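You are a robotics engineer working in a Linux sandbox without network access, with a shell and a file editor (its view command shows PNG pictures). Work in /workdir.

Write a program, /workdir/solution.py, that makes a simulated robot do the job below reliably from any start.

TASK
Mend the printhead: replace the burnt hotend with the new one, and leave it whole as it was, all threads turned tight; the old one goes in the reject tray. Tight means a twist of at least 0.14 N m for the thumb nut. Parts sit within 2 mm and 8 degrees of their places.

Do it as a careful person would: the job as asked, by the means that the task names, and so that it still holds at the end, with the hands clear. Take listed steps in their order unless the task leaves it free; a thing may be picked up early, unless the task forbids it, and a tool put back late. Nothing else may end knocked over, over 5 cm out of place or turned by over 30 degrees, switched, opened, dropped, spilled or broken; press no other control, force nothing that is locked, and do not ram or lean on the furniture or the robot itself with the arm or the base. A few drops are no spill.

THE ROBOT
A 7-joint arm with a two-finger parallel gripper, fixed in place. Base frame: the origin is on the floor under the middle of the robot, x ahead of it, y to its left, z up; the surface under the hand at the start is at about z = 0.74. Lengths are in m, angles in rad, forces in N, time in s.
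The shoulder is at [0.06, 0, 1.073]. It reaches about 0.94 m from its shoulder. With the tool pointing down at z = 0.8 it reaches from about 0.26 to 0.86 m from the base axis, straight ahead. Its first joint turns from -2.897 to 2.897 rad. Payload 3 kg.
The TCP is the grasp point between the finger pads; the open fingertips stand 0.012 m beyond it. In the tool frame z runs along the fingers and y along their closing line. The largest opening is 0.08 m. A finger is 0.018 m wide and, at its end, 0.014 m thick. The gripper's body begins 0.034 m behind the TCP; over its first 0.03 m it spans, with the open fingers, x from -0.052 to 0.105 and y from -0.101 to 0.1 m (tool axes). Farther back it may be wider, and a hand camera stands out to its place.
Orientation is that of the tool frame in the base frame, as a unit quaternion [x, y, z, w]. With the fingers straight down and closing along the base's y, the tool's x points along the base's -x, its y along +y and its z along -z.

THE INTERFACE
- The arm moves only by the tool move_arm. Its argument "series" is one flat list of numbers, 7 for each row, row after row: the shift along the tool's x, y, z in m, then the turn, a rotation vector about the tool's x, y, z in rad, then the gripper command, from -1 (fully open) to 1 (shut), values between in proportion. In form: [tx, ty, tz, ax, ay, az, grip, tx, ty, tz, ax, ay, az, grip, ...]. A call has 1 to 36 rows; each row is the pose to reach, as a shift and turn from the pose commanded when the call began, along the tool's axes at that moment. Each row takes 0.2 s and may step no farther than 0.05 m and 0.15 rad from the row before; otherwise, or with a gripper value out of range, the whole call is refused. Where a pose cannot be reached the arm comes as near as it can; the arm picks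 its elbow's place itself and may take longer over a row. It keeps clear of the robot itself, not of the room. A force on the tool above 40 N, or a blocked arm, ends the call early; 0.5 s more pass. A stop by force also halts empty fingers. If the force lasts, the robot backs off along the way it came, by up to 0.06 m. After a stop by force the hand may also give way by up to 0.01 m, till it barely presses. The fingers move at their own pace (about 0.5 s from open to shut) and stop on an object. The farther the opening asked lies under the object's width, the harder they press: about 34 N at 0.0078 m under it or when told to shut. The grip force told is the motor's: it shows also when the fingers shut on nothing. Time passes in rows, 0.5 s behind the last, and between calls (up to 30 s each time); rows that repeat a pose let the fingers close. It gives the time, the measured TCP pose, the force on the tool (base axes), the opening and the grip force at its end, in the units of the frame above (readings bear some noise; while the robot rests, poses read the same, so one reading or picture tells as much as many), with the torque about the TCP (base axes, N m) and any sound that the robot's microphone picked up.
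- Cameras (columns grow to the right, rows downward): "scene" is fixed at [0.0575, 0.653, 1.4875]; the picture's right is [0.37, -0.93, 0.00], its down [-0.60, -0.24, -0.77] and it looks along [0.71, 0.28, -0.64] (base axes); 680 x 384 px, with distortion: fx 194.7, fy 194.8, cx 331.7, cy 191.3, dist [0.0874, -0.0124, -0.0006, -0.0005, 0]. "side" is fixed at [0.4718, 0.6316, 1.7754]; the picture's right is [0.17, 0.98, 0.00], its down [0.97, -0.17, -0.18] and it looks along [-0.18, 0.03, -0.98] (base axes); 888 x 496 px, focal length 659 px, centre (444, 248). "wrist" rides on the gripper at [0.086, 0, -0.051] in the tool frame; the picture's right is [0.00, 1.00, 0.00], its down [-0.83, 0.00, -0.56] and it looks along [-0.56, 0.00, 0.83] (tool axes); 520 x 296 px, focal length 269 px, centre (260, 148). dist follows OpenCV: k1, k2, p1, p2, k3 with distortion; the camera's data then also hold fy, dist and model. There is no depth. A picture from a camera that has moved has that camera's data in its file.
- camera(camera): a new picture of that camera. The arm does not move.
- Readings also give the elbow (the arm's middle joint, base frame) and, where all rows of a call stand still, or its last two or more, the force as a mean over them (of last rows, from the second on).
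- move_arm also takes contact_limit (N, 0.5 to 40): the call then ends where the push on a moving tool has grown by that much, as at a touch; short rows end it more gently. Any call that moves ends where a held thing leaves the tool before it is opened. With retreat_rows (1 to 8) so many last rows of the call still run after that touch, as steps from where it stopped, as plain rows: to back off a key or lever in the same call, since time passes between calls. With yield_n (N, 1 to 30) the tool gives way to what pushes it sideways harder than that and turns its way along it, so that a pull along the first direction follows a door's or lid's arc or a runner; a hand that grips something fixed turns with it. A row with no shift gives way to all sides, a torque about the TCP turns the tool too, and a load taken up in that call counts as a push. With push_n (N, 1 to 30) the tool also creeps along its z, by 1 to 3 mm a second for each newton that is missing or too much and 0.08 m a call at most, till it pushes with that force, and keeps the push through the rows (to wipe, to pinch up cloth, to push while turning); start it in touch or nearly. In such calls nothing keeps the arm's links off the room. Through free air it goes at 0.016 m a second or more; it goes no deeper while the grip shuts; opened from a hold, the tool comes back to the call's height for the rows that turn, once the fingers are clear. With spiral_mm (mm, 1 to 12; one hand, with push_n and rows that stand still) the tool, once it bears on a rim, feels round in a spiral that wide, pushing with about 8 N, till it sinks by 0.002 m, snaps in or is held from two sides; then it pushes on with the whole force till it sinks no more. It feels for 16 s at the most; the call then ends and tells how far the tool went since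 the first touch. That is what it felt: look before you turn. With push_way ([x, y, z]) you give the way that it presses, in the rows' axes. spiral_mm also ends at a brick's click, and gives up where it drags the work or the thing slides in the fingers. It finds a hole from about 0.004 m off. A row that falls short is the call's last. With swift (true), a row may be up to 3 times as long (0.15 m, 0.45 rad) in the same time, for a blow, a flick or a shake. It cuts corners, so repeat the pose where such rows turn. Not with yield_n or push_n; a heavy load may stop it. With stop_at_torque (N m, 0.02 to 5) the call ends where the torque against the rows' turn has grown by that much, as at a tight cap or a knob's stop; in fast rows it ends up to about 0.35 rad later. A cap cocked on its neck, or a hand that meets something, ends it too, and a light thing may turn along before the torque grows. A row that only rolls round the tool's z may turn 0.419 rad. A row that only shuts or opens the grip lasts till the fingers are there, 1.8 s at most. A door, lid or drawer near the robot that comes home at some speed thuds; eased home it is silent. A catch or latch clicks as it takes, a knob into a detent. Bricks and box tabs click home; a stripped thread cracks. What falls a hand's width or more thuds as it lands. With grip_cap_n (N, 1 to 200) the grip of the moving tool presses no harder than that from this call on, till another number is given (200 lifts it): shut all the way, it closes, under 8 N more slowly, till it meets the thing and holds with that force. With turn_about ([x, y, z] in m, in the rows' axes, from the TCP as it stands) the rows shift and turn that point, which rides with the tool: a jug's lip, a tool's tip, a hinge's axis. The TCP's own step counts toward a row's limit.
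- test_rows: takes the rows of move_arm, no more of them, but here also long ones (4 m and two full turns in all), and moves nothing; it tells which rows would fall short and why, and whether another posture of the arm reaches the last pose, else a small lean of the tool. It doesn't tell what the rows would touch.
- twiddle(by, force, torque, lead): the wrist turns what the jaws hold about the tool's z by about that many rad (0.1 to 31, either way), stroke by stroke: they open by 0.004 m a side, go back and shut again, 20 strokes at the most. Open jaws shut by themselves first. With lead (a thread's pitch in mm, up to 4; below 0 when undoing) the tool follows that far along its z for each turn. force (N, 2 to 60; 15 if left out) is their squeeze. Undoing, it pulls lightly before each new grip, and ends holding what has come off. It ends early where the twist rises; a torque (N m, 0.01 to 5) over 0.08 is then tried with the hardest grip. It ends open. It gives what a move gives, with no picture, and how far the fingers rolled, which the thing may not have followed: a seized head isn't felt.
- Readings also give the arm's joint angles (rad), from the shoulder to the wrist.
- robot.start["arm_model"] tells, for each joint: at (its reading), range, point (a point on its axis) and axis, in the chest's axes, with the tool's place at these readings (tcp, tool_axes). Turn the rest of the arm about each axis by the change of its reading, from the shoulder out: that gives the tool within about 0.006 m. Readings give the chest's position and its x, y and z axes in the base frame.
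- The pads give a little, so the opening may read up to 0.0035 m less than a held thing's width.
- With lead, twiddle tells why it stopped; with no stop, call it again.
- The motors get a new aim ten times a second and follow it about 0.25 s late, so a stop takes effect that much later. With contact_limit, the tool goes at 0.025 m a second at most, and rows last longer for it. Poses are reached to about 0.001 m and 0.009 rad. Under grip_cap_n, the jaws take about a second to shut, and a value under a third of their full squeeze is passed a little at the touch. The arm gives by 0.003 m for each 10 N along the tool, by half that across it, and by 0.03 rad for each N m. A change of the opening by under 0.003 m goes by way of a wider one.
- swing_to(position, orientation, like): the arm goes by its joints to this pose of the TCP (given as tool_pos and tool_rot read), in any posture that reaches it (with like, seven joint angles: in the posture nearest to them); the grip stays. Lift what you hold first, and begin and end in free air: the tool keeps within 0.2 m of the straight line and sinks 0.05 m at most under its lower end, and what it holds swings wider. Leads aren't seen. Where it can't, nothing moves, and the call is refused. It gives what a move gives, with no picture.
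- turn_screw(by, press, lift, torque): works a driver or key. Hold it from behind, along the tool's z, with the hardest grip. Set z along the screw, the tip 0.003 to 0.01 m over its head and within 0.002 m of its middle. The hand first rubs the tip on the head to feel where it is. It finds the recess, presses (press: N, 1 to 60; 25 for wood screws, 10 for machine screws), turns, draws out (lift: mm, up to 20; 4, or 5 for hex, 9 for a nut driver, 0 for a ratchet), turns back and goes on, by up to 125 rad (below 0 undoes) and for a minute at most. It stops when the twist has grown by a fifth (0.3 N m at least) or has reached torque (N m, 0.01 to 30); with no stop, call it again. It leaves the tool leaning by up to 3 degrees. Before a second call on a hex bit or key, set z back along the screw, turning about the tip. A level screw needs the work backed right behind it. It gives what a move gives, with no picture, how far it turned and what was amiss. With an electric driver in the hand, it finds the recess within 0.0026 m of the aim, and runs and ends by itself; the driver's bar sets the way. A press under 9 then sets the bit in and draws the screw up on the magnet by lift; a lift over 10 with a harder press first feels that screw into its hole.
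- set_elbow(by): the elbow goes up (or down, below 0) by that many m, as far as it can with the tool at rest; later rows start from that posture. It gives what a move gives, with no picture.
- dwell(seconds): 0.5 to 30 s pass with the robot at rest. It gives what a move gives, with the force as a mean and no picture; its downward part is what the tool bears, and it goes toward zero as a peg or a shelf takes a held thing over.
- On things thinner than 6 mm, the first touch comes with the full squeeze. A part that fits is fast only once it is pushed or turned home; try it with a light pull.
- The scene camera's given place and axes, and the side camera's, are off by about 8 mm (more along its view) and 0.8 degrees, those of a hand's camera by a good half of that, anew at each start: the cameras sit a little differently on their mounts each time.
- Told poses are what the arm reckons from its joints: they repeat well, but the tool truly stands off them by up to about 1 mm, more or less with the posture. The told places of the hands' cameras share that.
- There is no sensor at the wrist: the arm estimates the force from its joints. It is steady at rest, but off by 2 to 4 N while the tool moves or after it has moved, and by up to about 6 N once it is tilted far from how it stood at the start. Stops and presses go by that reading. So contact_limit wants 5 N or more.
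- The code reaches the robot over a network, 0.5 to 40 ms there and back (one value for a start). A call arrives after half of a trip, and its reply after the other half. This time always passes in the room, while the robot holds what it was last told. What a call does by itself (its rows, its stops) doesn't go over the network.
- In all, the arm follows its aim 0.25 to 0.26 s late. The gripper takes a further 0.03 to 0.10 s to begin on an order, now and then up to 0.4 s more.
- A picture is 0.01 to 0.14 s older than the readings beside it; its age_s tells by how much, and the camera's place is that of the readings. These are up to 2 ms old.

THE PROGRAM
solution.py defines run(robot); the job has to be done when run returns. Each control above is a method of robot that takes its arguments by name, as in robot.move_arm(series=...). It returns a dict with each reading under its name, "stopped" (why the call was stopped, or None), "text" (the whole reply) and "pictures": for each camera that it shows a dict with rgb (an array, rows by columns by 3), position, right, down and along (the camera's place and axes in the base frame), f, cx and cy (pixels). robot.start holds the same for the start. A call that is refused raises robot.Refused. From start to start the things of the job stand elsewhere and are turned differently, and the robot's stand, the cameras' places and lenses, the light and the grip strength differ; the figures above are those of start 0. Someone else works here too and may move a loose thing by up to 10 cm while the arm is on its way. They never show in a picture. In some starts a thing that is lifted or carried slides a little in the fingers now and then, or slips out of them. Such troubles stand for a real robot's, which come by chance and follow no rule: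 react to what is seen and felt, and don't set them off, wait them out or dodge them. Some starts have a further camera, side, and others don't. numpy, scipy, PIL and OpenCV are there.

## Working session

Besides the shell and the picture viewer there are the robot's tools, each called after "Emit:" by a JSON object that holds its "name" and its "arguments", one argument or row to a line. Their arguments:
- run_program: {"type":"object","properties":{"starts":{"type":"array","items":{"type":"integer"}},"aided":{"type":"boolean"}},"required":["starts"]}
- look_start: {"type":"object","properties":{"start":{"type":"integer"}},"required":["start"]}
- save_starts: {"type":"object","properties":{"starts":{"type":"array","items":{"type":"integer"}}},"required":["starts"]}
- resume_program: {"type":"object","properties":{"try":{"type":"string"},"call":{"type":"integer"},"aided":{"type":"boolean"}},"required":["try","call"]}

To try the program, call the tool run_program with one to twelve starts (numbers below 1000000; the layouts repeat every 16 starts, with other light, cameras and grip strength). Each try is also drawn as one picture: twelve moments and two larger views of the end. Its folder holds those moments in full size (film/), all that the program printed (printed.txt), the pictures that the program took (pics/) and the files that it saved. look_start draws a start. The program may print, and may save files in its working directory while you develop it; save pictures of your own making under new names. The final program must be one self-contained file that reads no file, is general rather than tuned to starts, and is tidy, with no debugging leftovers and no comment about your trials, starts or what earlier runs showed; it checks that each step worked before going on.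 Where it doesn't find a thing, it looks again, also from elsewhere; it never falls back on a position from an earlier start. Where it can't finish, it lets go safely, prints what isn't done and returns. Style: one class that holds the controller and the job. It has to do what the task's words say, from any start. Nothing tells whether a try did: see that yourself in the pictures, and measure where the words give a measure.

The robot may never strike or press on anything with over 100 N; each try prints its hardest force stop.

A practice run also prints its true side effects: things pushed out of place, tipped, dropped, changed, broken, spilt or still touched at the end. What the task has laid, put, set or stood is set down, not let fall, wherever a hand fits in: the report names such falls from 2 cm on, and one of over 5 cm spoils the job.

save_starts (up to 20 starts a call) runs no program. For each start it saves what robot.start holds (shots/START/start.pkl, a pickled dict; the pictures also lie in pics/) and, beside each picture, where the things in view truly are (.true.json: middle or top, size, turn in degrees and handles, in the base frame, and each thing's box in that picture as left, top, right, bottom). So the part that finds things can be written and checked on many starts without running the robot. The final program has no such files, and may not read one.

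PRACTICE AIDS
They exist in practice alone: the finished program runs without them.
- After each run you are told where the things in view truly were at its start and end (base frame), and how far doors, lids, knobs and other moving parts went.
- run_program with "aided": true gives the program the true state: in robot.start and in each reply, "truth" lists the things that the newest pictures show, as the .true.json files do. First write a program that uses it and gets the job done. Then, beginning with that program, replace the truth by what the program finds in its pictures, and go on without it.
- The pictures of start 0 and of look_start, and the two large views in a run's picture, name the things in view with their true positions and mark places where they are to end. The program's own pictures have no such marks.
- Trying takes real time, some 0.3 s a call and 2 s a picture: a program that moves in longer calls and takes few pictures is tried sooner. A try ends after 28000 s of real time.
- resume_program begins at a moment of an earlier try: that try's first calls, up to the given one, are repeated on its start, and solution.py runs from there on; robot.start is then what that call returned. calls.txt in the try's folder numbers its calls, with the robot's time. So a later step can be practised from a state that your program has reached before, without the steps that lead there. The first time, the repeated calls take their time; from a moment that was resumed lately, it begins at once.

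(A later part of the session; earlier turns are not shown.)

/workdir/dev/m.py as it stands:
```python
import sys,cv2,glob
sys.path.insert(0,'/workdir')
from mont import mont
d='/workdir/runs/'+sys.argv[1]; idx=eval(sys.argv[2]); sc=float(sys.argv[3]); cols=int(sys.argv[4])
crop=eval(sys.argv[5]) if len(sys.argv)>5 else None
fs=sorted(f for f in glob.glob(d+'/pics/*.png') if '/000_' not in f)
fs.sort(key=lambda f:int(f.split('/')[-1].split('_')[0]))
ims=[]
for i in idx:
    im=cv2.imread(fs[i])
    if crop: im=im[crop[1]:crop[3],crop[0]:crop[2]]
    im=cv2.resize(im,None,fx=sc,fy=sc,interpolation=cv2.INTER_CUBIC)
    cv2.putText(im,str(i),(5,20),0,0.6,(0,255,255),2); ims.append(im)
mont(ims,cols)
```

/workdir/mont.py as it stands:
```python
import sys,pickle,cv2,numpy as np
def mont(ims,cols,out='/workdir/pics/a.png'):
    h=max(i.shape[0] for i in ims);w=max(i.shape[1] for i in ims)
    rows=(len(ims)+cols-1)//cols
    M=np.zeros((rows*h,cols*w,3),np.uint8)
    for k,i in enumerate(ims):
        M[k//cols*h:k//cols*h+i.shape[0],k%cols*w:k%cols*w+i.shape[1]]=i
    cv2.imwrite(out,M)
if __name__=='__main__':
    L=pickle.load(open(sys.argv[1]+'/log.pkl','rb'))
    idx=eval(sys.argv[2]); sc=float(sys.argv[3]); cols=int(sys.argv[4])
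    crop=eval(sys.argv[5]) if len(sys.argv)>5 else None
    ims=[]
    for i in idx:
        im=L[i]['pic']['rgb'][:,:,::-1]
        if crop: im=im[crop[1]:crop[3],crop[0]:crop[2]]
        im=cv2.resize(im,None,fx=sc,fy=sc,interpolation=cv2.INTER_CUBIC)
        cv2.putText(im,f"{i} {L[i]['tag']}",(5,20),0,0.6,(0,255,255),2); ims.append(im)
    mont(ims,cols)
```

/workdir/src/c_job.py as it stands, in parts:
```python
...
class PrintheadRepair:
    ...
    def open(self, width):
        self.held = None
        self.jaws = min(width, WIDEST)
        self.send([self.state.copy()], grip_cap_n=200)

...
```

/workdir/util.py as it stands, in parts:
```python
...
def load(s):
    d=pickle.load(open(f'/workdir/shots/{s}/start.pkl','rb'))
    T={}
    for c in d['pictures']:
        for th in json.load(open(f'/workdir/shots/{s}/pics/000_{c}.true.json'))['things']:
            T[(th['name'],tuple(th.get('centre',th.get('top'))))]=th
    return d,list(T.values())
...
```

```bash
cd /workdir; grep -n "==== take off the clamp" runs/022_start18/trace.txt; awk '/==== take off the clamp/{f=1} f' runs/022_start18/trace.txt | cut -c1-210 | head -90
```

```text
175:==== take off the clamp call 214 t 343.0
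==== take off the clamp call 214 t 343.0
> take_off(clamp) call 214
  > is_parked(clamp) call 214
  is_parked() = False
  plan_grasp(clamp) = G(tool([2.5, 21.0, 60.1] yaw -180.0 lean 0.0) w11.8 c0.00 True)
  > pick(clamp, G(tool([2.5, 21.0, 60.1] yaw -180.0 lean 0.0) w11.8 c0.00 True)) call 214
    > take_hold(clamp, G(tool([2.5, 21.0, 60.1] yaw -180.0 lean 0.0) w11.8 c0.00 True)) call 214
      feel(tool([2.5, 21.0, 66.1] yaw -180.0 lean 0.0), 0.0025) = False err [0.03, -0.15, -0.1] 0.38 F [-0.2, 0.3, -0.6]
      aim(tool([2.5, 21.0, 66.1] yaw -180.0 lean 0.0), 0.0005) = None err [-0.11, 0.27, 0.4] 0.16 F [-0.5, 0.4, -0.5]
      feel(tool([2.5, 21.0, 60.1] yaw -180.0 lean 0.0)) = False err [-0.26, 0.56, 0.5] 0.16 F [0.3, 1.3, -0.1]
        # move_arm call 222 t 359.6 w 0.0117 ['stopped in row 1: the force on the tool passed its limit at 40 N (the readings are from after the stop); the commanded pose is now the measured one']
      ! shut: stopped in row 1: the force on the tool passed its limit at 40 N (the readings are from after the stop); the commanded pose is now the measured one
> take_off(clamp) call 222
  > is_parked(clamp) call 222
  is_parked() = False
  plan_grasp(clamp) = G(tool([2.5, 21.0, 60.1] yaw 0.0 lean 0.0) w11.8 c0.00 True)
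  > pick(clamp, G(tool([2.5, 21.0, 60.1] yaw 0.0 lean 0.0) w11.8 c0.00 True)) call 222
    > take_hold(clamp, G(tool([2.5, 21.0, 60.1] yaw 0.0 lean 0.0) w11.8 c0.00 True)) call 222
      # move_arm call 223 t 361.7 w 0.0 ['stopped in row 8: the held thing left the tool; the commanded pose is now the measured one']
    ! take_hold: stopped in row 8: the held thing left the tool; the commanded pose is now the measured one
> take_off(clamp) call 223
  > is_parked(clamp) call 223
  is_parked() = False
  plan_grasp(clamp) = G(tool([2.5, 21.0, 60.1] yaw 0.0 lean 0.0) w11.8 c0.00 True)
  > pick(clamp, G(tool([2.5, 21.0, 60.1] yaw 0.0 lean 0.0) w11.8 c0.00 True)) call 223
    > take_hold(clamp, G(tool([2.5, 21.0, 60.1] yaw 0.0 lean 0.0) w11.8 c0.00 True)) call 223
      feel(tool([2.5, 21.0, 66.1] yaw 0.0 lean 0.0), 0.0025) = False err [-0.26, -0.29, 0.2] 0.16 F [0.9, 0.9, 2.9]
      aim(tool([2.5, 21.0, 66.1] yaw 0.0 lean 0.0), 0.0005) = None err [-0.26, -0.29, 0.2] 0.16 F [0.9, 0.9, 2.9]
      feel(tool([2.5, 21.0, 60.1] yaw 0.0 lean 0.0)) = False err [-0.47, 0.06, 0.0] 0.16 F [-0.2, 0.3, 2.2]
      shut(18) = 0.0001
    ! take_hold: the fingers missed the clamp
> take_off(clamp) call 230
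  > is_parked(clamp) call 230
  is_parked() = False
  plan_grasp(clamp) = G(tool([2.5, 21.0, 60.1] yaw -180.0 lean 0.0) w11.8 c0.00 True)
  > pick(clamp, G(tool([2.5, 21.0, 60.1] yaw -180.0 lean 0.0) w11.8 c0.00 True)) call 230
    > take_hold(clamp, G(tool([2.5, 21.0, 60.1] yaw -180.0 lean 0.0) w11.8 c0.00 True)) call 230
      feel(tool([2.5, 21.0, 66.1] yaw -180.0 lean 0.0), 0.0025) = False err [0.17, 0.27, 0.3] 0.29 F [0.4, 0.1, 0.2]
      aim(tool([2.5, 21.0, 66.1] yaw -180.0 lean 0.0), 0.0005) = None err [0.17, 0.27, 0.3] 0.29 F [0.4, 0.1, 0.2]
      feel(tool([2.5, 21.0, 60.1] yaw -180.0 lean 0.0)) = False err [-0.33, 0.06, -0.5] 0.16 F [0.0, 0.0, -0.1]
      shut(18) = 0
    ! take_hold: the fingers missed the clamp
> take_off(clamp) call 238
  > is_parked(clamp) call 238
  is_parked() = False
  plan_grasp(clamp) = G(tool([2.5, 21.0, 60.1] yaw 0.0 lean 0.0) w11.8 c0.00 True)
  > pick(clamp, G(tool([2.5, 21.0, 60.1] yaw 0.0 lean 0.0) w11.8 c0.00 True)) call 238
    > take_hold(clamp, G(tool([2.5, 21.0, 60.1] yaw 0.0 lean 0.0) w11.8 c0.00 True)) call 238
      feel(tool([2.5, 21.0, 66.1] yaw 0.0 lean 0.0), 0.0025) = False err [0.17, 0.13, -0.6] 0.16 F [-2.0, 0.0, -0.3]
      aim(tool([2.5, 21.0, 66.1] yaw 0.0 lean 0.0), 0.0005) = None err [0.31, -0.57, -0.4] 0.34 F [-1.1, 0.4, -1.2]
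      feel(tool([2.5, 21.0, 60.1] yaw 0.0 lean 0.0)) = False err [0.24, -0.08, -0.2] 0.34 F [0.5, 0.6, -1.0]
      shut(18) = 0
    ! take_hold: the fingers missed the clamp
> take_off(clamp) call 250
  > is_parked(clamp) call 250
  is_parked() = False
  plan_grasp(clamp) = G(tool([2.5, 21.0, 60.1] yaw -180.0 lean 0.0) w11.8 c0.00 True)
  > pick(clamp, G(tool([2.5, 21.0, 60.1] yaw -180.0 lean 0.0) w11.8 c0.00 True)) call 250
    > take_hold(clamp, G(tool([2.5, 21.0, 60.1] yaw -180.0 lean 0.0) w11.8 c0.00 True)) call 250
      feel(tool([2.5, 21.0, 66.1] yaw -180.0 lean 0.0), 0.0025) = False err [-0.04, -0.36, -0.5] 0.11 F [0.2, 1.3, 0.1]
      aim(tool([2.5, 21.0, 66.1] yaw -180.0 lean 0.0), 0.0005) = None err [-0.11, 0.13, -0.3] 0.11 F [0.4, 0.3, 0.0]
      feel(tool([2.5, 21.0, 60.1] yaw -180.0 lean 0.0)) = False err [-0.26, 0.41, 0.6] 0.11 F [0.5, -0.5, 0.9]
      shut(18) = 0
    ! take_hold: the fingers missed the clamp
> take_off(clamp) call 260
  > is_parked(clamp) call 260
  is_parked() = False
  plan_grasp(clamp) = G(tool([2.5, 21.0, 60.1] yaw 0.0 lean 0.0) w11.8 c0.00 True)
  > pick(clamp, G(tool([2.5, 21.0, 60.1] yaw 0.0 lean 0.0) w11.8 c0.00 True)) call 260
    > take_hold(clamp, G(tool([2.5, 21.0, 60.1] yaw 0.0 lean 0.0) w11.8 c0.00 True)) call 260
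      feel(tool([2.5, 21.0, 66.1] yaw 0.0 lean 0.0), 0.0025) = False err [0.17, -0.15, -0.8] 0.01 F [-0.2, 0.5, 0.7]
      aim(tool([2.5, 21.0, 66.1] yaw 0.0 lean 0.0), 0.0005) = None err [-0.75, 0.2, 0.0] 0.01 F [-0.7, 0.6, 1.2]
      feel(tool([2.5, 21.0, 60.1] yaw 0.0 lean 0.0)) = False err [-0.54, 0.27, 0.0] 0.01 F [-0.3, 0.6, 1.5]
      shut(18) = 0
    ! take_hold: the fingers missed the clamp
> take_off(clamp) call 272
  > is_parked(clamp) call 272
  is_parked() = False
  plan_grasp(clamp) = G(tool([2.5, 21.0, 60.1] yaw -180.0 lean 0.0) w11.8 c0.00 True)
  > pick(clamp, G(tool([2.5, 21.0, 60.1] yaw -180.0 lean 0.0) w11.8 c0.00 True)) call 272
    > take_hold(clamp, G(tool([2.5, 21.0, 60.1] yaw -180.0 lean 0.0) w11.8 c0.00 True)) call 272
      feel(tool([2.5, 21.0, 66.1] yaw -180.0 lean 0.0), 0.0025) = False err [0.59, 0.13, -0.6] 0.16 F [-1.7, 0.4, 1.7]
      aim(tool([2.5, 21.0, 66.1] yaw -180.0 lean 0.0), 0.0005) = None err [-0.11, -0.01, -0.1] 0.20 F [0.0, 0.9, 2.4]
      feel(tool([2.5, 21.0, 60.1] yaw -180.0 lean 0.0)) = False err [-0.26, 0.27, -0.4] 0.20 F [0.0, -0.4, 2.5]
      shut(18) = 0
    ! take_hold: the fingers missed the clamp
==== withdraw call 282 t 474.9
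> withdraw() call 282
end time 476.2 head [0.47636224 0.63165431 0.74      ] corr [  1.   -3.5 -12. ]
```

```bash
cd /workdir; python3 - <<'E'
import pickle
L=pickle.load(open('runs/022_start18/log.pkl','rb'))
for i in range(219,223):
    n,k,o=L[i]; print(i+1,n,{a:b for a,b in k.items() if a!='series'},o['tool_pos'],o['contact_force'],o['moment'],o['width'],o['gripper_force'],o['time'])
E
awk '/==== fit the rear/{f=1} f' runs/022_start27/trace.txt | grep -v "shut(16)\|shut(20)" | cut -c1-200 | head -120
```

```text
==== fit the rear thumb nut call 430 t 685.6
> fit(rear thumb nut) call 430
  > fetch(rear thumb nut) call 430
    plan_grasp(rear thumb nut) = G(tool([-61.0, -131.3, 30.7] yaw 119.5 lean 0.6) w21.4 c0.00 True)
    > pick(rear thumb nut, G(tool([-61.0, -131.3, 30.7] yaw 119.5 lean 0.6) w21.4 c0.00 True)) call 430
      > take_hold(rear thumb nut, G(tool([-61.0, -131.3, 30.7] yaw 119.5 lean 0.6) w21.4 c0.00 True)) call 430
          best_fit() = (pose([-61.0, -131.2, 1.1] zxy [-0.6, -0.4, 0.2]), 0.8858)
        confirm(rear thumb nut, .) = True pic 63
        feel(tool([-61.0, -130.8, 36.7] yaw 119.5 lean 0.6), 0.0025) = False err [0.53, -0.25, -0.09] 0.19 F [1.1, -0.3, 1.1]
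        aim(tool([-61.0, -130.8, 36.7] yaw 119.5 lean 0.6), 0.0005) = None err [0.17, -0.89, 0.31] 0.58 F [0.3, 0.7, 1.3]
        feel(tool([-61.0, -130.9, 30.7] yaw 119.5 lean 0.6)) = False err [0.31, -0.4, 0.11] 0.58 F [0.1, 0.5, 1.3]
      inspect(rear thumb nut) = . in_hand [-0.2, 0.1, 29.92] [-0.1, 0.1, 120.0] pic 64
  > insert(rear thumb nut) call 443
    inspect(rear thumb nut) = . in_hand [-0.43, -0.01, 29.73] [-0.4, 0.2, 120.0] pic 65
    refine() = (pose([-0.1, 0.4, 0.0] zxy [-0.0, 0.0, -0.0]), 0.8106)
    aim(tool([-35.0, 23.2, 89.7] yaw 120.0 lean 0.4)) = None err [0.26, 0.41, -0.33] 0.04 F [0.1, -1.6, 0.1]
    feel(tool([-35.0, 23.2, 79.0] yaw 120.0 lean 0.4)) = True err [-0.31, 0.84, 6.57] 0.04 F [0.9, 0.2, 0.2]
    inspect(rear thumb nut) = . in_hand [0.18, -0.01, 29.87] [1.3, -0.8, 120.0] pic 66
    refine() = (pose([-0.0, 0.5, 0.0] zxy [-0.0, 0.0, -0.0]), 0.7853)
    aim(tool([-34.7, 23.6, 89.9] yaw 120.0 lean 1.5)) = None err [0.22, -0.81, 0.43] 0.19 F [0.3, -0.1, -0.5]
    feel(tool([-34.7, 23.6, 79.2] yaw 120.0 lean 1.5)) = True err [-0.14, -0.18, 6.43] 0.19 F [0.0, -2.2, -0.7]
    inspect(rear thumb nut) = . in_hand [0.68, 0.15, 30.2] [2.1, -1.2, 120.0] pic 67
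    refine() = (pose([0.0, 0.3, 0.0] zxy [-0.0, 0.0, -0.0]), 0.849)
    aim(tool([-34.6, 22.1, 90.2] yaw 120.0 lean 2.4)) = None err [-0.06, 0.14, 0.1] 0.11 F [-0.3, 1.0, -0.5]
    feel(tool([-34.6, 22.1, 79.5] yaw 120.0 lean 2.4)) = True err [0.29, 0.64, 2.0] 0.11 F [1.0, 0.6, 1.9]
  > tighten(rear thumb nut) call 466
    stroke_range(tool([-35.0, 23.0, 75.9] yaw 90.0 lean 0.0)) = (-0.4819, 4.368)
    > nut_rise(rear thumb nut) call 466
      look([0.3617, 0.7082, 0.8062], 0.13, 0.7818) = . pic 68
    nut_rise() = 0.00465
    feel(tool([-35.0, 23.0, 82.5] yaw -64.5 lean 0.0), 0.0025) = False err [-0.26, 0.46, 0.15] 0.32 F [0.7, -0.6, 0.3]
    aim(tool([-35.0, 23.0, 80.5] yaw -64.5 lean 0.0), 0.0004) = None err [0.1, -0.32, -0.05] 0.32 F [0.3, -0.7, 0.2]
      shut(200) = 0.0204
    resists(rear thumb nut) = False
      shut(200) = 0.0207
    resists(rear thumb nut) = False
      shut(200) = 0.0207
    resists(rear thumb nut) = False
      shut(200) = 0.0207
    resists(rear thumb nut) = False
      shut(200) = 0.0207
    resists(rear thumb nut) = False
      shut(200) = 0.0207
    resists(rear thumb nut) = False
      shut(200) = 0.0204
    resists(rear thumb nut) = False
      shut(200) = 0.0204
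    resists(rear thumb nut) = False
      shut(200) = 0.0204
    resists(rear thumb nut) = False
    plan_grasp(rear thumb nut) = G(tool([-35.0, 23.0, 80.5] yaw 120.0 lean 0.0) w21.4 c0.00 True)
    > pick(rear thumb nut, G(tool([-35.0, 23.0, 80.5] yaw 120.0 lean 0.0) w21.4 c0.00 True)) call 612
      > unscrew(rear thumb nut, G(tool([-35.0, 23.0, 80.5] yaw 120.0 lean 0.0) w21.4 c0.00 True)) call 612
        > nut_rise(rear thumb nut) call 612
          look([0.3617, 0.7082, 0.8062], 0.13, 0.7818) = . pic 69
        nut_rise() = -2.1e-05
        stroke_range(tool([-35.0, 23.0, 80.5] yaw 120.0 lean 0.0)) = (-0.4819, 4.368)
        feel(tool([-35.0, 23.0, 77.9] yaw 17.6 lean 0.0), 0.0025) = False err [0.09, 0.11, 0.1] 0.23 F [0.4, -0.2, 1.5]
        aim(tool([-35.0, 23.0, 75.9] yaw 17.6 lean 0.0), 0.0004) = None err [-0.26, -0.11, 0.0] 0.23 F [0.1, -0.3, 0.4]
        shut(200) = 0.0207
        feel(tool([-35.0, 23.0, 85.2] yaw -64.5 lean 0.0)) = True err [0.23, 0.53, -4.62] 0.37 F [1.3, -0.8, 0.3]
        feel(tool([-35.0, 23.0, 85.8] yaw -64.5 lean 0.0)) = False err [-0.47, -0.18, 0.0] 0.22 F [1.1, -0.7, -0.8]
      inspect(rear thumb nut) = . in_hand [0.31, -0.25, 29.09] [2.1, -1.4, 120.0] pic 70
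  ! tighten: the rear thumb nut did not run down its thread
> fit(rear thumb nut) call 685
  > fetch(rear thumb nut) call 685
  > insert(rear thumb nut) call 685
    inspect(rear thumb nut) = . in_hand [0.25, 0.0, 29.04] [2.1, -1.2, 120.0] pic 71
    refine() = (pose([-0.0, 0.5, 0.0] zxy [-0.0, 0.0, -0.0]), 0.8354)
    aim(tool([-34.5, 22.6, 89.0] yaw 120.0 lean 2.4)) = None err [-0.01, 0.54, -0.32] 0.43 F [0.5, 0.0, 0.2]
    feel(tool([-34.5, 22.6, 78.3] yaw 120.0 lean 2.4)) = True err [0.56, -0.16, 2.48] 0.44 F [-0.1, 0.4, 0.6]
  > tighten(rear thumb nut) call 696
    stroke_range(tool([-35.0, 23.0, 75.9] yaw 90.0 lean 0.0)) = (-0.4819, 4.368)
    > nut_rise(rear thumb nut) call 696
      look([0.3617, 0.7082, 0.8062], 0.13, 0.7818) = . pic 72
    nut_rise() = 0.004622
    feel(tool([-35.0, 23.0, 82.5] yaw -64.5 lean 0.0), 0.0025) = False err [0.38, 0.11, -0.52] 0.34 F [-0.9, -0.5, 0.2]
    aim(tool([-35.0, 23.0, 80.5] yaw -64.5 lean 0.0), 0.0004) = None err [-0.12, 0.18, -0.12] 0.32 F [1.0, 0.4, -0.3]
      shut(200) = 0.0207
    resists(rear thumb nut) = False
      shut(200) = 0.0204
    resists(rear thumb nut) = False
      shut(200) = 0.0204
      # move_arm call 784 t 1231.0 w 0.0204 ['stopped in row 5: the torque grew by the amount asked; the commanded pose is now the measured one']
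    resists(rear thumb nut) = True
      shut(200) = 0.0204
      # move_arm call 787 t 1233.8 w 0.0204 ['stopped in row 3: the torque grew by the amount asked; the commanded pose is now the measured one']
    resists(rear thumb nut) = True
    > nut_rise(rear thumb nut) call 789
      look([0.3617, 0.7082, 0.8062], 0.13, 0.7818) = . pic 73
    nut_rise() = -0.0001507
==== fit the front thumb nut call 792 t 1242.3
> fit(front thumb nut) call 792
  > fetch(front thumb nut) call 792
    plan_grasp(front thumb nut) = G(tool([-1.0, -115.4, 30.8] yaw 119.3 lean 0.0) w21.4 c0.00 True)
    > pick(front thumb nut, G(tool([-1.0, -115.4, 30.8] yaw 119.3 lean 0.0) w21.4 c0.00 True)) call 792
      > take_hold(front thumb nut, G(tool([-1.0, -115.4, 30.8] yaw 119.3 lean 0.0) w21.4 c0.00 True)) call 792
          best_fit() = (pose([0.2, -109.9, 1.3] zxy [-0.7, 0.0, -0.0]), 0)
        confirm(front thumb nut, .) = False pic 74
      ! take_hold: the front thumb nut is not where it was
> fit(front thumb nut) call 795
  > fetch(front thumb nut) call 795
    > locate(front thumb nut) call 795
      look([0.2874, 0.5865, 0.7553], 0.2, 0.7818) = . pic 75
        recognise(., front thumb nut, [72], [9], <function PrintheadRepair.oddness.<local) = (1.727, pose([-26.4, -148.7, 6.6] zxy [-37.3, 75.8, -0.3]))
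      recognise_near() = pose([-26.4, -148.7, 6.6] zxy [-37.3, 75.8, -0.3])
      > measure(front thumb nut, pose([-26.4, -148.7, 6.6] zxy [-37.3, 75.8, -0.3]), [9]) call 797
        look([0.2321, 0.5794, 0.7499], 0.16, 0.7818) = . pic 76
          recognise(., front thumb nut, [72], [9], <function PrintheadRepair.oddness.<local) = (1.773, pose([-25.8, -148.8, 6.2] zxy [-38.0, 76.1, -0.2]))
        recognise_near() = pose([-25.8, -148.8, 6.2] zxy [-38.0, 76.1, -0.2])
        look([0.2321, 0.5794, 0.7499], 0.16, 0.7818) = . pic 77
          recognise(., front thumb nut, [72], [9], <function PrintheadRepair.oddness.<local) = (1.628, pose([-25.1, -148.5, 7.1] zxy [-39.2, 77.5, -0.2]))
        recognise_near() = pose([-25.1, -148.5, 7.1] zxy [-39.2, 77.5, -0.2])
        refine() = (pose([-25.8, -148.5, 6.1] zxy [-43.2, 76.9, 4.3]), 0.9056)
        refine() = (tool([-30.4, -153.7, 19.9] yaw 139.3 lean 28.8), 0.3266)
        refine() = (pose([-44.2, -171.6, 10.5] zxy [133.5, -75.7, 167.6]), 0.3574)
        refine() = (pose([-25.8, -148.5, 6.1] zxy [-44.4, 76.8, 5.5]), 0.9025)
        refine() = (tool([-30.5, -153.8, 19.9] yaw 139.7 lean 28.2), 0.3193)
        refine() = (pose([-44.2, -171.6, 10.5] zxy [134.8, -75.9, 169.0]), 0.3521)
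      measure() = pose([-25.8, -148.5, 6.1] zxy [-43.2, 76.9, 4.3])Traceback (most recent call last):
  File "<stdin>", line 2, in <module>
FileNotFoundError: [Errno 2] No such file or directory: 'runs/022_start18/log.pkl'
```

```bash
cd /workdir; ls -la runs/022_start18 runs/022_start27 | head -40; sed -n 218,224p runs/022_start18/calls.txt | cut -c1-300; grep -c . runs/022_start27/calls.txt; sed -n 515,530p runs/022_start27/calls.txt | cut -c1-260; for s in 16 17 19 20 21 23 24 26 28 30; do echo $s $(grep -E "resists|torque grew|nut_rise\(\) =" runs/022_start$s/trace.txt | sed -E 's/.*stopped in row ([0-9]).*/r\1/; s/.*resists.*= (.).*/\1/; s/.*nut_rise\(\) = (.{0,7}).*/[\1]/' | tr '\n' ' '); done
```

```text
runs/022_start18:
total 1988
drwxr-xr-x  4 agent agent    4096 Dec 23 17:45 .
drwxr-xr-x 50 agent agent    4096 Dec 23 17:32 ..
-rw-r--r--  1 agent agent    5719 Jan  1  1970 calls.txt
drwxr-xr-x  2 agent agent    4096 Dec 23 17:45 film
-rw-r--r--  1 agent agent 1476337 Jan  1  1970 film.png
drwxr-xr-x  2 agent agent    4096 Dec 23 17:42 pics
-rw-r--r--  1 agent agent     857 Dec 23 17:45 printed.txt
-rw-r--r--  1 agent agent   88771 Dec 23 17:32 solution.py
-rw-r--r--  1 agent agent  411648 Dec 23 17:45 states.pkl
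-rw-r--r--  1 agent agent   18449 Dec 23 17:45 trace.txt

runs/022_start27:
total 2504
drwxr-xr-x  4 agent agent    4096 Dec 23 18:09 .
drwxr-xr-x 50 agent agent    4096 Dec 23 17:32 ..
-rw-r--r--  1 agent agent   20031 Jan  1  1970 calls.txt
drwxr-xr-x  2 agent agent    4096 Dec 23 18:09 film
-rw-r--r--  1 agent agent 1482082 Jan  1  1970 film.png
drwxr-xr-x  2 agent agent   12288 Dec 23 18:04 pics
-rw-r--r--  1 agent agent    1805 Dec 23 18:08 printed.txt
-rw-r--r--  1 agent agent   88771 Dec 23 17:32 solution.py
-rw-r--r--  1 agent agent  891329 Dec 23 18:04 states.pkl
-rw-r--r--  1 agent agent   44556 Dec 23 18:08 trace.txt
218 352.8 s move_arm
219 354.7 s move_arm
220 356.8 s move_arm
221 358.5 s move_arm
222 359.6 s move_arm
223 361.7 s move_arm
224 366.2 s move_arm
955
515 819.6 s move_arm
516 821.3 s move_arm
517 823.2 s move_arm
518 824.7 s move_arm
519 825.6 s move_arm
520 826.5 s move_arm
521 828.4 s move_arm
522 829.9 s move_arm
523 831.6 s move_arm
524 834.0 s move_arm
525 835.6 s move_arm
526 836.5 s move_arm
527 837.5 s move_arm
528 839.6 s move_arm
529 841.1 s move_arm
530 842.0 s move_arm
16 [-0.0005] [0.00027] [0.00504] r5 T F F F F r5 T r3 T [0.00010] [0.00398] F F r3 T r3 T [-0.0003]
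17 [-0.0003] [0.00022] [0.00521] r3 T r2 T [0.00030] [0.00452] r4 T r2 T [-0.0001]
19 [-0.0006] [-0.0001] [0.00393] F F r2 T r2 T [-0.0001] [0.00449] F r4 T r2 T [-0.0008]
20 [-5.812e] [0.00035] [0.00538] r3 T r2 T [0.00033] [0.00406] F r3 T r3 T [-0.0004]
21 [-4.954e] [0.00045] [0.00511] r2 T r2 T [0.00052] [0.00453] r3 T r3 T [-0.0004]
23 [-0.0002] [0.00035] [0.00476] r3 T r4 T [0.00018] [0.00433] F F r2 T r3 T [-0.0004]
24 [-0.0004] [1.937e-] [0.00499] r3 T F r3 T r2 T [0.00015] [0.00369] F F r5 T r3 T [-0.0007]
26 [-0.0001] [0.00012] [0.00476] r3 T r2 T [-0.0001] [0.00444] r3 T r3 T [-5.631e]
28 [-0.0006] [-0.0001] [0.00476] F r3 T r2 T [0.00014] [0.00414] F F F r2 T r2 T [-0.0005]
30 [-0.0001] [0.00018] [0.00488] F r3 T r2 T [0.00035]
```

```bash
cd /workdir; cat > solution.py <<'E'
import numpy as np
from scipy.spatial.transform import Rotation
def run(robot):
    def mv(rows,grip,**k):
        o=robot.move_arm(series=[float(v) for a in rows for v in (0,0,0,0,0,a,grip)],**k); return o
    def mz(o): return o['moment'][2]
    def yaw(o): return Rotation.from_quat(o['tool_rot']).as_euler('zyx')[0]
    op=1-2*0.0344/0.08
    o=mv([0],op,grip_cap_n=200); print('open',o['width'],[ (k,v) for k,v in o.items() if 'joint' in k],o['moment'])
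    j7=[v for k,v in o.items() if 'joint' in k][0][-1]
    n=int(abs(-2.0-j7)/0.4)+1
    for sgn in (1,):
        o=mv(np.linspace(0,-2.0-j7,n+1)[1:],op); print('rolled',[v for k,v in o.items() if 'joint' in k][0][-1],o['moment'])
    for rep in range(3):
        o=mv([0],1,grip_cap_n=200); out=[mz(o)]; y0=yaw(o); print('shut',o['width'],o['gripper_force'])
        for k in range(6):
            o=mv([0.05],1); out.append((mz(o),round(yaw(o)-y0,3)))
        o=mv([0],op,grip_cap_n=200); print('steps',out,'opened',mz(o))
    for T in (0.28,0.28,0.22,0.22,0.18,0.18,0.4,0.4):
        o=mv([0],1,grip_cap_n=200); m0=mz(o); y0=yaw(o)
        o=mv([0.05*k for k in range(1,6)],1,stop_at_torque=T); s=o['stopped']; m1=mz(o); y1=yaw(o)
        o=mv([0],op,grip_cap_n=200); print(T,m0,m1,round(y1-y0,3),s and s[:17],'opened',mz(o))
    for F in (16,16,25,25):
        o=mv([0],1,grip_cap_n=F); m0=mz(o); y0=yaw(o); g=o['gripper_force']
        o=mv([0.05*k for k in range(1,6)],1); m1=mz(o); y1=yaw(o)
        o=mv([0],op,grip_cap_n=200); print('F',F,g,m0,m1,round(y1-y0,3),'opened',mz(o))
E
awk '/==== fit the front/{f=1} f' runs/022_start30/trace.txt | grep -v "shut(16)\|shut(20)" | cut -c1-200 | head -40;  awk '/==== take off the fan/{f=1} f' runs/022_start30/trace.txt | cut -c1-200 | head -40
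```

```text
==== fit the front thumb nut call 527 t 829.6
> fit(front thumb nut) call 527
  > fetch(front thumb nut) call 527
    plan_grasp(front thumb nut) = G(tool([1.0, -115.2, 31.0] yaw 119.2 lean 0.7) w21.4 c0.00 True)
    > pick(front thumb nut, G(tool([1.0, -115.2, 31.0] yaw 119.2 lean 0.7) w21.4 c0.00 True)) call 527
      > take_hold(front thumb nut, G(tool([1.0, -115.2, 31.0] yaw 119.2 lean 0.7) w21.4 c0.00 True)) call 527
          best_fit() = (pose([-0.9, -116.7, 1.5] zxy [29.2, 0.7, -0.2]), 0)
        confirm(front thumb nut, .) = False pic 67
      ! take_hold: the front thumb nut is not where it was
> fit(front thumb nut) call 530
  > fetch(front thumb nut) call 530
    > locate(front thumb nut) call 530
      look([0.3246, 0.5495, 0.7554], 0.2, 0.7815) = . pic 68
        recognise(., front thumb nut, [72], [9], <function PrintheadRepair.oddness.<local) = (1.379, pose([19.4, -178.5, 7.0] zxy [-175.3, 77.5, 0.1]))
      recognise_near() = pose([19.4, -178.5, 7.0] zxy [-175.3, 77.5, 0.1])
      > measure(front thumb nut, pose([19.4, -178.5, 7.0] zxy [-175.3, 77.5, 0.1]), [9]) call 532
        look([0.3015, 0.5023, 0.7497], 0.16, 0.7815) = . pic 69
          recognise(., front thumb nut, [72], [9], <function PrintheadRepair.oddness.<local) = (1.328, pose([19.1, -178.2, 7.2] zxy [-176.7, 78.3, 0.1]))
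        recognise_near() = pose([19.1, -178.2, 7.2] zxy [-176.7, 78.3, 0.1])
        look([0.3015, 0.5023, 0.7497], 0.16, 0.7815) = . pic 70
          recognise(., front thumb nut, [72], [9], <function PrintheadRepair.oddness.<local) = (1.4, pose([20.7, -177.7, 8.0] zxy [-167.8, 76.4, 0.2]))
        recognise_near() = pose([20.7, -177.7, 8.0] zxy [-167.8, 76.4, 0.2])
        refine() = (pose([19.1, -179.2, 10.2] zxy [-106.6, 85.3, -69.8]), 0.869)
        refine() = (tool([18.3, -170.9, 23.0] yaw 5.7 lean 26.6), 0.3544)
        refine() = (pose([17.9, -149.1, 16.0] zxy [9.5, -70.8, -172.1]), 0.403)
        refine() = (pose([20.9, -177.8, 7.2] zxy [-142.1, 76.1, -26.7]), 0.584)
        refine() = (tool([19.2, -170.7, 23.6] yaw 11.9 lean 25.6), 0.3207)
        refine() = (pose([15.4, -149.9, 15.9] zxy [1.8, -73.5, 172.8]), 0.3703)
      measure() = pose([19.1, -179.2, 10.2] zxy [-106.6, 85.3, -69.8])
    ! plan_grasp: the fingers have no room at the front thumb nut
> fit(front thumb nut) call 536
  > fetch(front thumb nut) call 536
    ! plan_grasp: the fingers have no room at the front thumb nut
> fit(front thumb nut) call 536
  > fetch(front thumb nut) call 536
    ! plan_grasp: the fingers have no room at the front thumb nut
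> fit(front thumb nut) call 536
  > fetch(front thumb nut) call 536
    ! plan_grasp: the fingers have no room at the front thumb nut
> fit(front thumb nut) call 536
==== take off the fan call 192 t 314.8
> take_off(fan) call 192
  > is_parked(fan) call 192
  is_parked() = False
  plan_grasp(fan) = G(tool([-0.0, -7.0, 62.5] yaw 90.0 lean 0.0) w39.6 c0.00 True)
  > pick(fan, G(tool([-0.0, -7.0, 62.5] yaw 90.0 lean 0.0) w39.6 c0.00 True)) call 192
    > take_hold(fan, G(tool([-0.0, -7.0, 62.5] yaw 90.0 lean 0.0) w39.6 c0.00 True)) call 192
      feel(tool([-0.0, -7.0, 68.5] yaw 90.0 lean 0.0), 0.0025) = False err [-0.66, -0.17, -0.1] 0.41 F [-0.5, -0.9, 1.6]
      aim(tool([-0.0, -7.0, 68.5] yaw 90.0 lean 0.0), 0.0005) = None err [-0.52, -0.03, 0.4] 0.36 F [-0.3, -0.5, -0.1]
      feel(tool([-0.0, -7.0, 62.5] yaw 90.0 lean 0.0)) = False err [-0.3, 0.04, 0.5] 0.44 F [0.2, -0.9, 0.2]
      shut(18) = 0.0391
    inspect(fan) = . in_hand [-0.15, 0.14, 15.46] [-0.1, 0.2, 90.3] pic 24
  > set_down(fan, [120]) call 203
    plan_placing(fan, [120]) = tool([30.1, -175.1, 15.6] yaw 90.0 lean 0.0)
    inspect(fan) = . in_hand [-0.11, 0.01, 15.51] [-0.1, 0.3, 90.3] pic 25
    feel(tool([30.1, -175.1, 23.7] yaw 90.0 lean 0.0), 0.0025) = True err [-0.14, 0.21, 12.82] 0.39 F [0.0, 0.0, 1.4]
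  ! set_down: something is in the way under the fan
> take_off(fan) call 207
  > set_down(fan, [120]) call 207
    plan_placing(fan, [120]) = tool([120.0, -130.1, 15.7] yaw 90.0 lean 0.0)
    inspect(fan) = . in_hand [-0.13, 0.18, 15.48] [-0.1, 0.3, 90.3] pic 26
    feel(tool([120.0, -130.1, 23.6] yaw 90.0 lean 0.0), 0.0025) = False err [-0.45, -0.28, -0.24] 0.31 F [0.3, -1.2, -0.2]
    feel(tool([120.0, -130.1, 9.6] yaw 90.0 lean 0.0)) = True err [-0.31, 0.29, 6.06] 0.31 F [0.4, -0.3, 0.7]
      best_fit() = (pose([119.5, -129.6, 0.2] zxy [-0.9, 0.3, 0.4]), 0.9886)
    confirm(fan, .) = True pic 27
  > is_parked(fan) call 215
  is_parked() = True
==== take off the clamp call 215 t 350.7
> take_off(clamp) call 215
  > is_parked(clamp) call 215
  is_parked() = False
  plan_grasp(clamp) = G(tool([2.5, 21.0, 60.1] yaw -180.0 lean 0.0) w11.8 c0.00 True)
  > pick(clamp, G(tool([2.5, 21.0, 60.1] yaw -180.0 lean 0.0) w11.8 c0.00 True)) call 215
    > take_hold(clamp, G(tool([2.5, 21.0, 60.1] yaw -180.0 lean 0.0) w11.8 c0.00 True)) call 215
      feel(tool([2.5, 21.0, 66.1] yaw -180.0 lean 0.0), 0.0025) = False err [-0.58, 0.4, 0.3] 0.32 F [-0.1, -0.5, 1.0]
      aim(tool([2.5, 21.0, 66.1] yaw -180.0 lean 0.0), 0.0005) = None err [-0.37, 0.05, -0.2] 0.26 F [0.6, -0.7, 0.1]
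      feel(tool([2.5, 21.0, 60.1] yaw -180.0 lean 0.0)) = False err [-0.37, -0.23, -0.2] 0.26 F [-0.1, -1.2, -0.1]
      shut(18) = 0.0115
    inspect(clamp) = . in_hand [-2.16, -0.15, 22.98] [-0.0, 0.0, -179.9] pic 28
  > set_down(clamp, [120]) call 225
```

Emit:
{"name": "resume_program", "arguments": {
  "try": "022_start27",
  "call": 590
}}

```text
start 27: the program ran to its end; ended at 992 s after 62 calls; force stops 0; side effects: none; picture: runs/023_start27/film.png
truly, at the start (base frame, m): new hotend middle [0.269, 0.708, 0.752], turned -148.0 degrees; hotend clamp middle [0.385, 0.682, 0.783], turned -45.0 degrees; cooling fan middle [0.365, 0.662, 0.792], turned -45.0 degrees; slatted cowl middle [0.37, 0.667, 0.791], turned -45.0 degrees; thumb nut middle [0.361, 0.708, 0.8], turned -45.0 degrees; thumb nut middle [0.378, 0.626, 0.8], turned -45.0 degrees; burnt hotend middle [0.369, 0.666, 0.776], turned -45.0 degrees; head tray top [0.399, 0.531, 0.744], turned -166.0 degrees; hotend rest middle [0.19, 0.716, 0.752], turned -57.0 degrees; reject tray middle [0.399, 0.531, 0.752], turned -166.0 degrees
truly, at the end (base frame, m): new hotend middle [0.369, 0.667, 0.776], turned -45.0 degrees; hotend clamp middle [0.385, 0.682, 0.783], turned -45.0 degrees; cooling fan middle [0.365, 0.662, 0.792], turned -45.0 degrees; slatted cowl middle [0.37, 0.667, 0.791], turned -45.0 degrees; thumb nut middle [0.361, 0.708, 0.8], turned 144.0 degrees; thumb nut middle [0.232, 0.579, 0.75], turned -125.0 degrees; burnt hotend middle [0.4, 0.531, 0.755], turned -16.0 degrees; head tray top [0.4, 0.532, 0.744], turned -166.0 degrees; hotend rest middle [0.19, 0.716, 0.752], turned -58.0 degrees; reject tray middle [0.4, 0.532, 0.752], turned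 -166.0 degrees; printhead leaflet middle [0.548, 0.944, 0.873], turned -37.0 degrees; planet gear middle [0.569, 0.449, 0.747], turned -11.0 degrees; planet gear middle [0.633, 0.407, 0.747], turned -28.0 degrees; ring gear middle [0.725, 0.491, 0.747], turned -45.0 degrees
open 0.0344 [('joint angles', [0.756, 1.187, 0.723, 1.075, -0.75, 1.119, -2.915]), ("joints allow a turn about the tool's z of", [5.411, -0.698])] [-0.11, 0.07, -0.12]
rolled -2.025 [0.2, 0.03, -0.25]
shut 0.0204 42.9
steps [-0.27, (0.1, np.float64(0.034)), (0.23, np.float64(0.085)), (0.16, np.float64(0.137)), (0.16, np.float64(0.183)), (0.17, np.float64(0.237)), (0.03, np.float64(0.291))] opened -0.16
shut 0.0207 42.9
steps [-0.12, (0.08, np.float64(0.036)), (0.01, np.float64(0.088)), (-0.15, np.float64(0.14)), (-0.26, np.float64(0.19)), (-0.17, np.float64(0.236)), (-0.07, np.float64(0.289))] opened -0.34
shut 0.0204 42.4
steps [-0.39, (0.02, np.float64(0.036)), (0.18, np.float64(0.083)), (0.09, np.float64(0.136)), (0.04, np.float64(0.186)), (0.0, np.float64(0.237)), (-0.12, np.float64(0.291))] opened -0.34
0.28 -0.39 0.04 0.237 None opened -0.25
0.28 -0.31 -0.01 0.239 None opened -0.3
0.22 -0.29 -0.05 0.249 None opened -0.22
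0.22 -0.22 -0.3 0.107 stopped in row 4: opened -0.21
0.18 -0.29 -0.29 0.011 stopped in row 2: opened -0.24
0.18 -0.28 -0.24 0.245 None opened -0.38
0.4 -0.42 0.12 0.238 None opened -0.17
0.4 -0.16 0.04 0.243 None opened -0.23
F 16 13.2 -0.24 -0.26 0.249 opened -0.3
F 16 12.9 -0.29 -0.17 0.251 opened -0.27
F 25 25.4 -0.26 -0.18 0.245 opened -0.27
F 25 25.6 -0.3 0.05 -6.033 opened -0.17
```

```bash
cd /workdir; awk '/==== take off the front/{f=1} /==== take off the fan/{f=0} f' runs/022_start30/trace.txt | grep -E "====|pic|plan_placing" | cut -c1-160; python3 dev/m.py 022_start30 "[14,15,16,17,18,19,20,21,22,23,25,68]" 0.9 4
```

```text
==== take off the front thumb nut call 31 t 65.4
  > pick(front thumb nut, G(tool([35.0, -23.0, 75.9] yaw 90.0 lean 0.0) w21.4 c0.00 True)) call 31
        look([0.4139, 0.5901, 0.806], 0.13, 0.7815) = . pic 13
    inspect(front thumb nut) = . in_hand [-0.03, 0.15, 28.77] [0.4, 0.1, 90.0] pic 14
    plan_placing(front thumb nut, [120]) = tool([0.2, -115.0, 28.8] yaw 120.0 lean 0.0)
    inspect(front thumb nut) = . in_hand [1.36, -0.25, 30.66] [-0.3, -0.1, 90.0] pic 15
    confirm(front thumb nut, .) = True pic 16
==== take off the rear thumb nut call 104 t 179.6
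  > pick(rear thumb nut, G(tool([-35.0, 23.0, 75.9] yaw 120.0 lean 0.0) w21.4 c0.00 True)) call 104
        look([0.3972, 0.6722, 0.806], 0.13, 0.7815) = . pic 17
    inspect(rear thumb nut) = . in_hand [0.29, 0.31, 29.22] [0.7, -0.4, 120.0] pic 18
    plan_placing(rear thumb nut, [120]) = tool([60.3, -99.9, 29.3] yaw 90.0 lean 0.0)
    inspect(rear thumb nut) = . in_hand [0.81, -0.03, 30.01] [0.2, -0.3, 120.0] pic 19
    confirm(rear thumb nut, .) = True pic 20
==== take off the cowl call 174 t 286.1
  > pick(cowl, G(tool([0.0, 0.0, 60.0] yaw 90.0 lean 0.0) w52.8 c0.00 True)) call 174
    inspect(cowl) = . in_hand [-0.26, -0.0, 17.88] [-0.0, 0.0, 90.1] pic 21
    plan_placing(cowl, [120]) = tool([150.0, -25.3, 17.9] yaw 90.0 lean 0.0)
    inspect(cowl) = . in_hand [-0.29, 0.37, 17.79] [0.1, 0.1, 90.2] pic 22
    confirm(cowl, .) = True pic 23
```

View /workdir/pics/a.png

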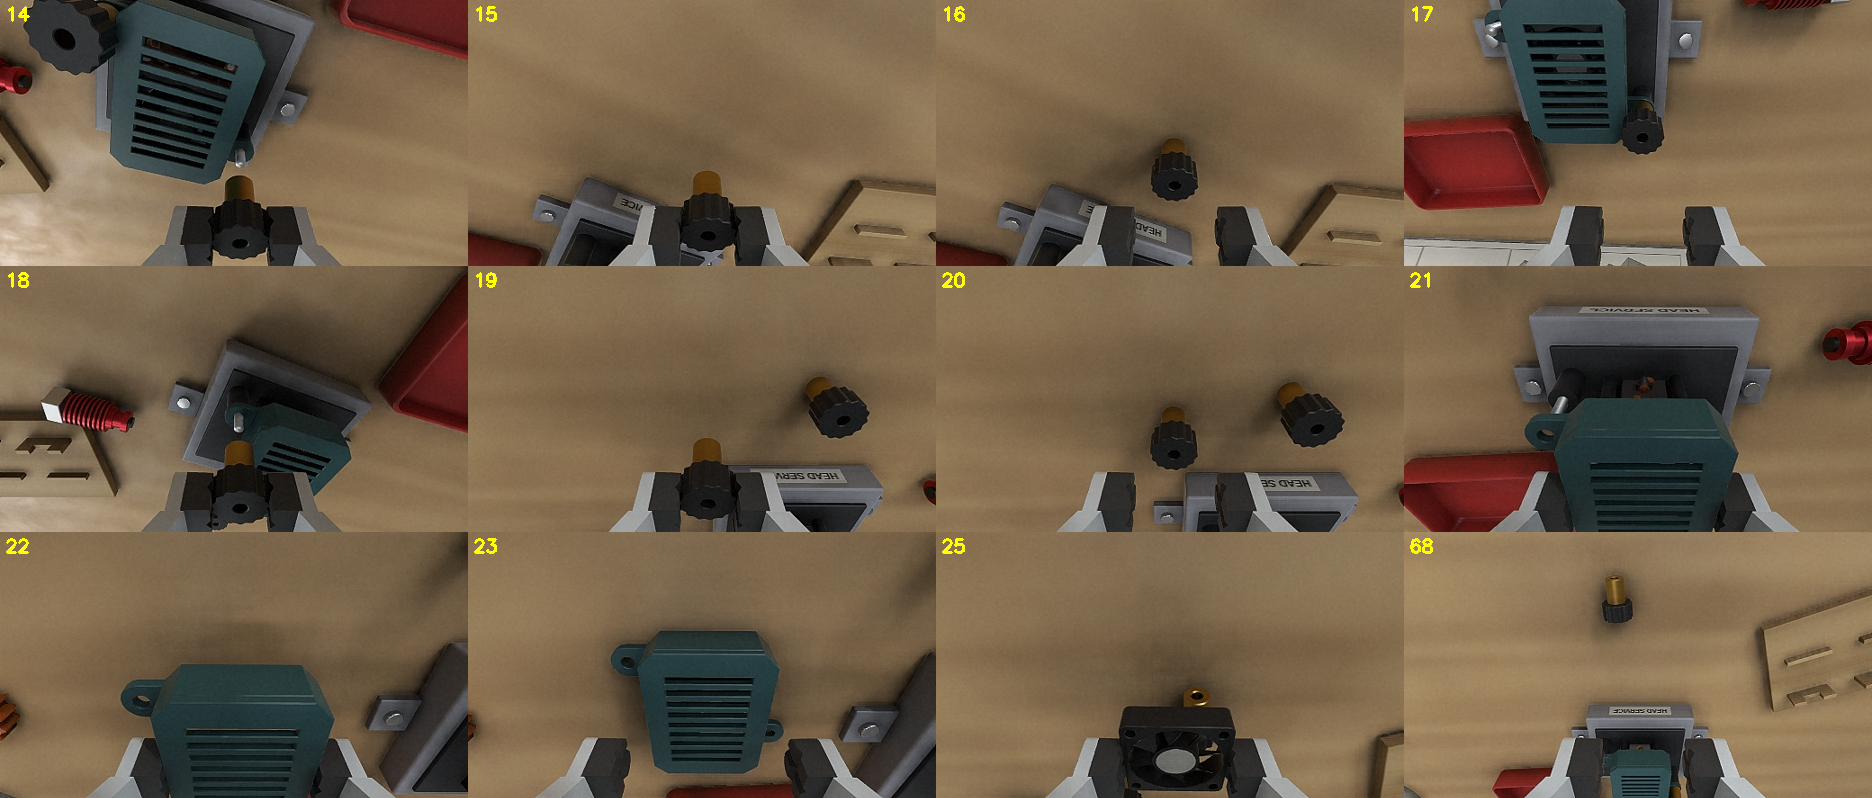

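```bash
cd /workdir; awk '/==== take off the front/{f=1} /==== fit the front/{f=0} f' runs/022_start27/trace.txt | grep -E "====|confirm|plan_placing" | cut -c1-130 | head -50; python3 dev/m.py 022_start27 "[16,20,22,23,25,26,28,29,33,36,40,44,48,52,58,63]" 0.8 4
```

```text
==== take off the front thumb nut call 31 t 62.2
    plan_placing(front thumb nut, [120]) = tool([-0.3, -115.2, 29.1] yaw 120.0 lean 0.0)
    confirm(front thumb nut, .) = True pic 16
==== take off the rear thumb nut call 103 t 175.2
    plan_placing(rear thumb nut, [120]) = tool([-60.3, -130.0, 29.7] yaw 120.0 lean 0.0)
    confirm(rear thumb nut, .) = True pic 20
==== take off the cowl call 176 t 289.8
    plan_placing(cowl, [96]) = tool([45.4, -190.2, 17.6] yaw 90.0 lean 0.0)
    confirm(cowl, .) = True pic 23
==== take off the fan call 195 t 321.3
    plan_placing(fan, [120]) = tool([-44.7, -204.7, 15.8] yaw 90.0 lean 5.0)
    confirm(fan, .) = True pic 26
==== take off the clamp call 211 t 346.5
    plan_placing(clamp, [120]) = tool([-117.1, -205.1, 23.3] yaw -180.0 lean 0.0)
    confirm(clamp, .) = True pic 29
==== put the burnt hotend in the reject tray call 228 t 375.7
    plan_placing(burnt hotend, [1]) = tool([120.3, -78.1, 24.6] yaw 120.0 lean 0.0)
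    confirm(burnt hotend, .) = True pic 33
    confirm(burnt hotend, .) = True pic 34
==== fit the new hotend call 248 t 403.9
        confirm(new hotend, .) = True pic 35
      plan_placing(new hotend, [120]) = pose([207.6, -140.6, 25.0] zxy [30.0, 0.0, -125.0])
        confirm(new hotend, .) = True pic 41
    confirm(new hotend, .) = True pic 44
==== fit the clamp call 302 t 500.3
        confirm(clamp, .) = True pic 45
    confirm(clamp, .) = True pic 48
==== fit the fan call 332 t 545.8
        confirm(fan, .) = True pic 49
    confirm(fan, .) = True pic 58
==== fit the cowl call 399 t 641.1
        confirm(cowl, .) = True pic 59
    confirm(cowl, .) = True pic 62
==== fit the rear thumb nut call 430 t 685.6
        confirm(rear thumb nut, .) = True pic 63
```

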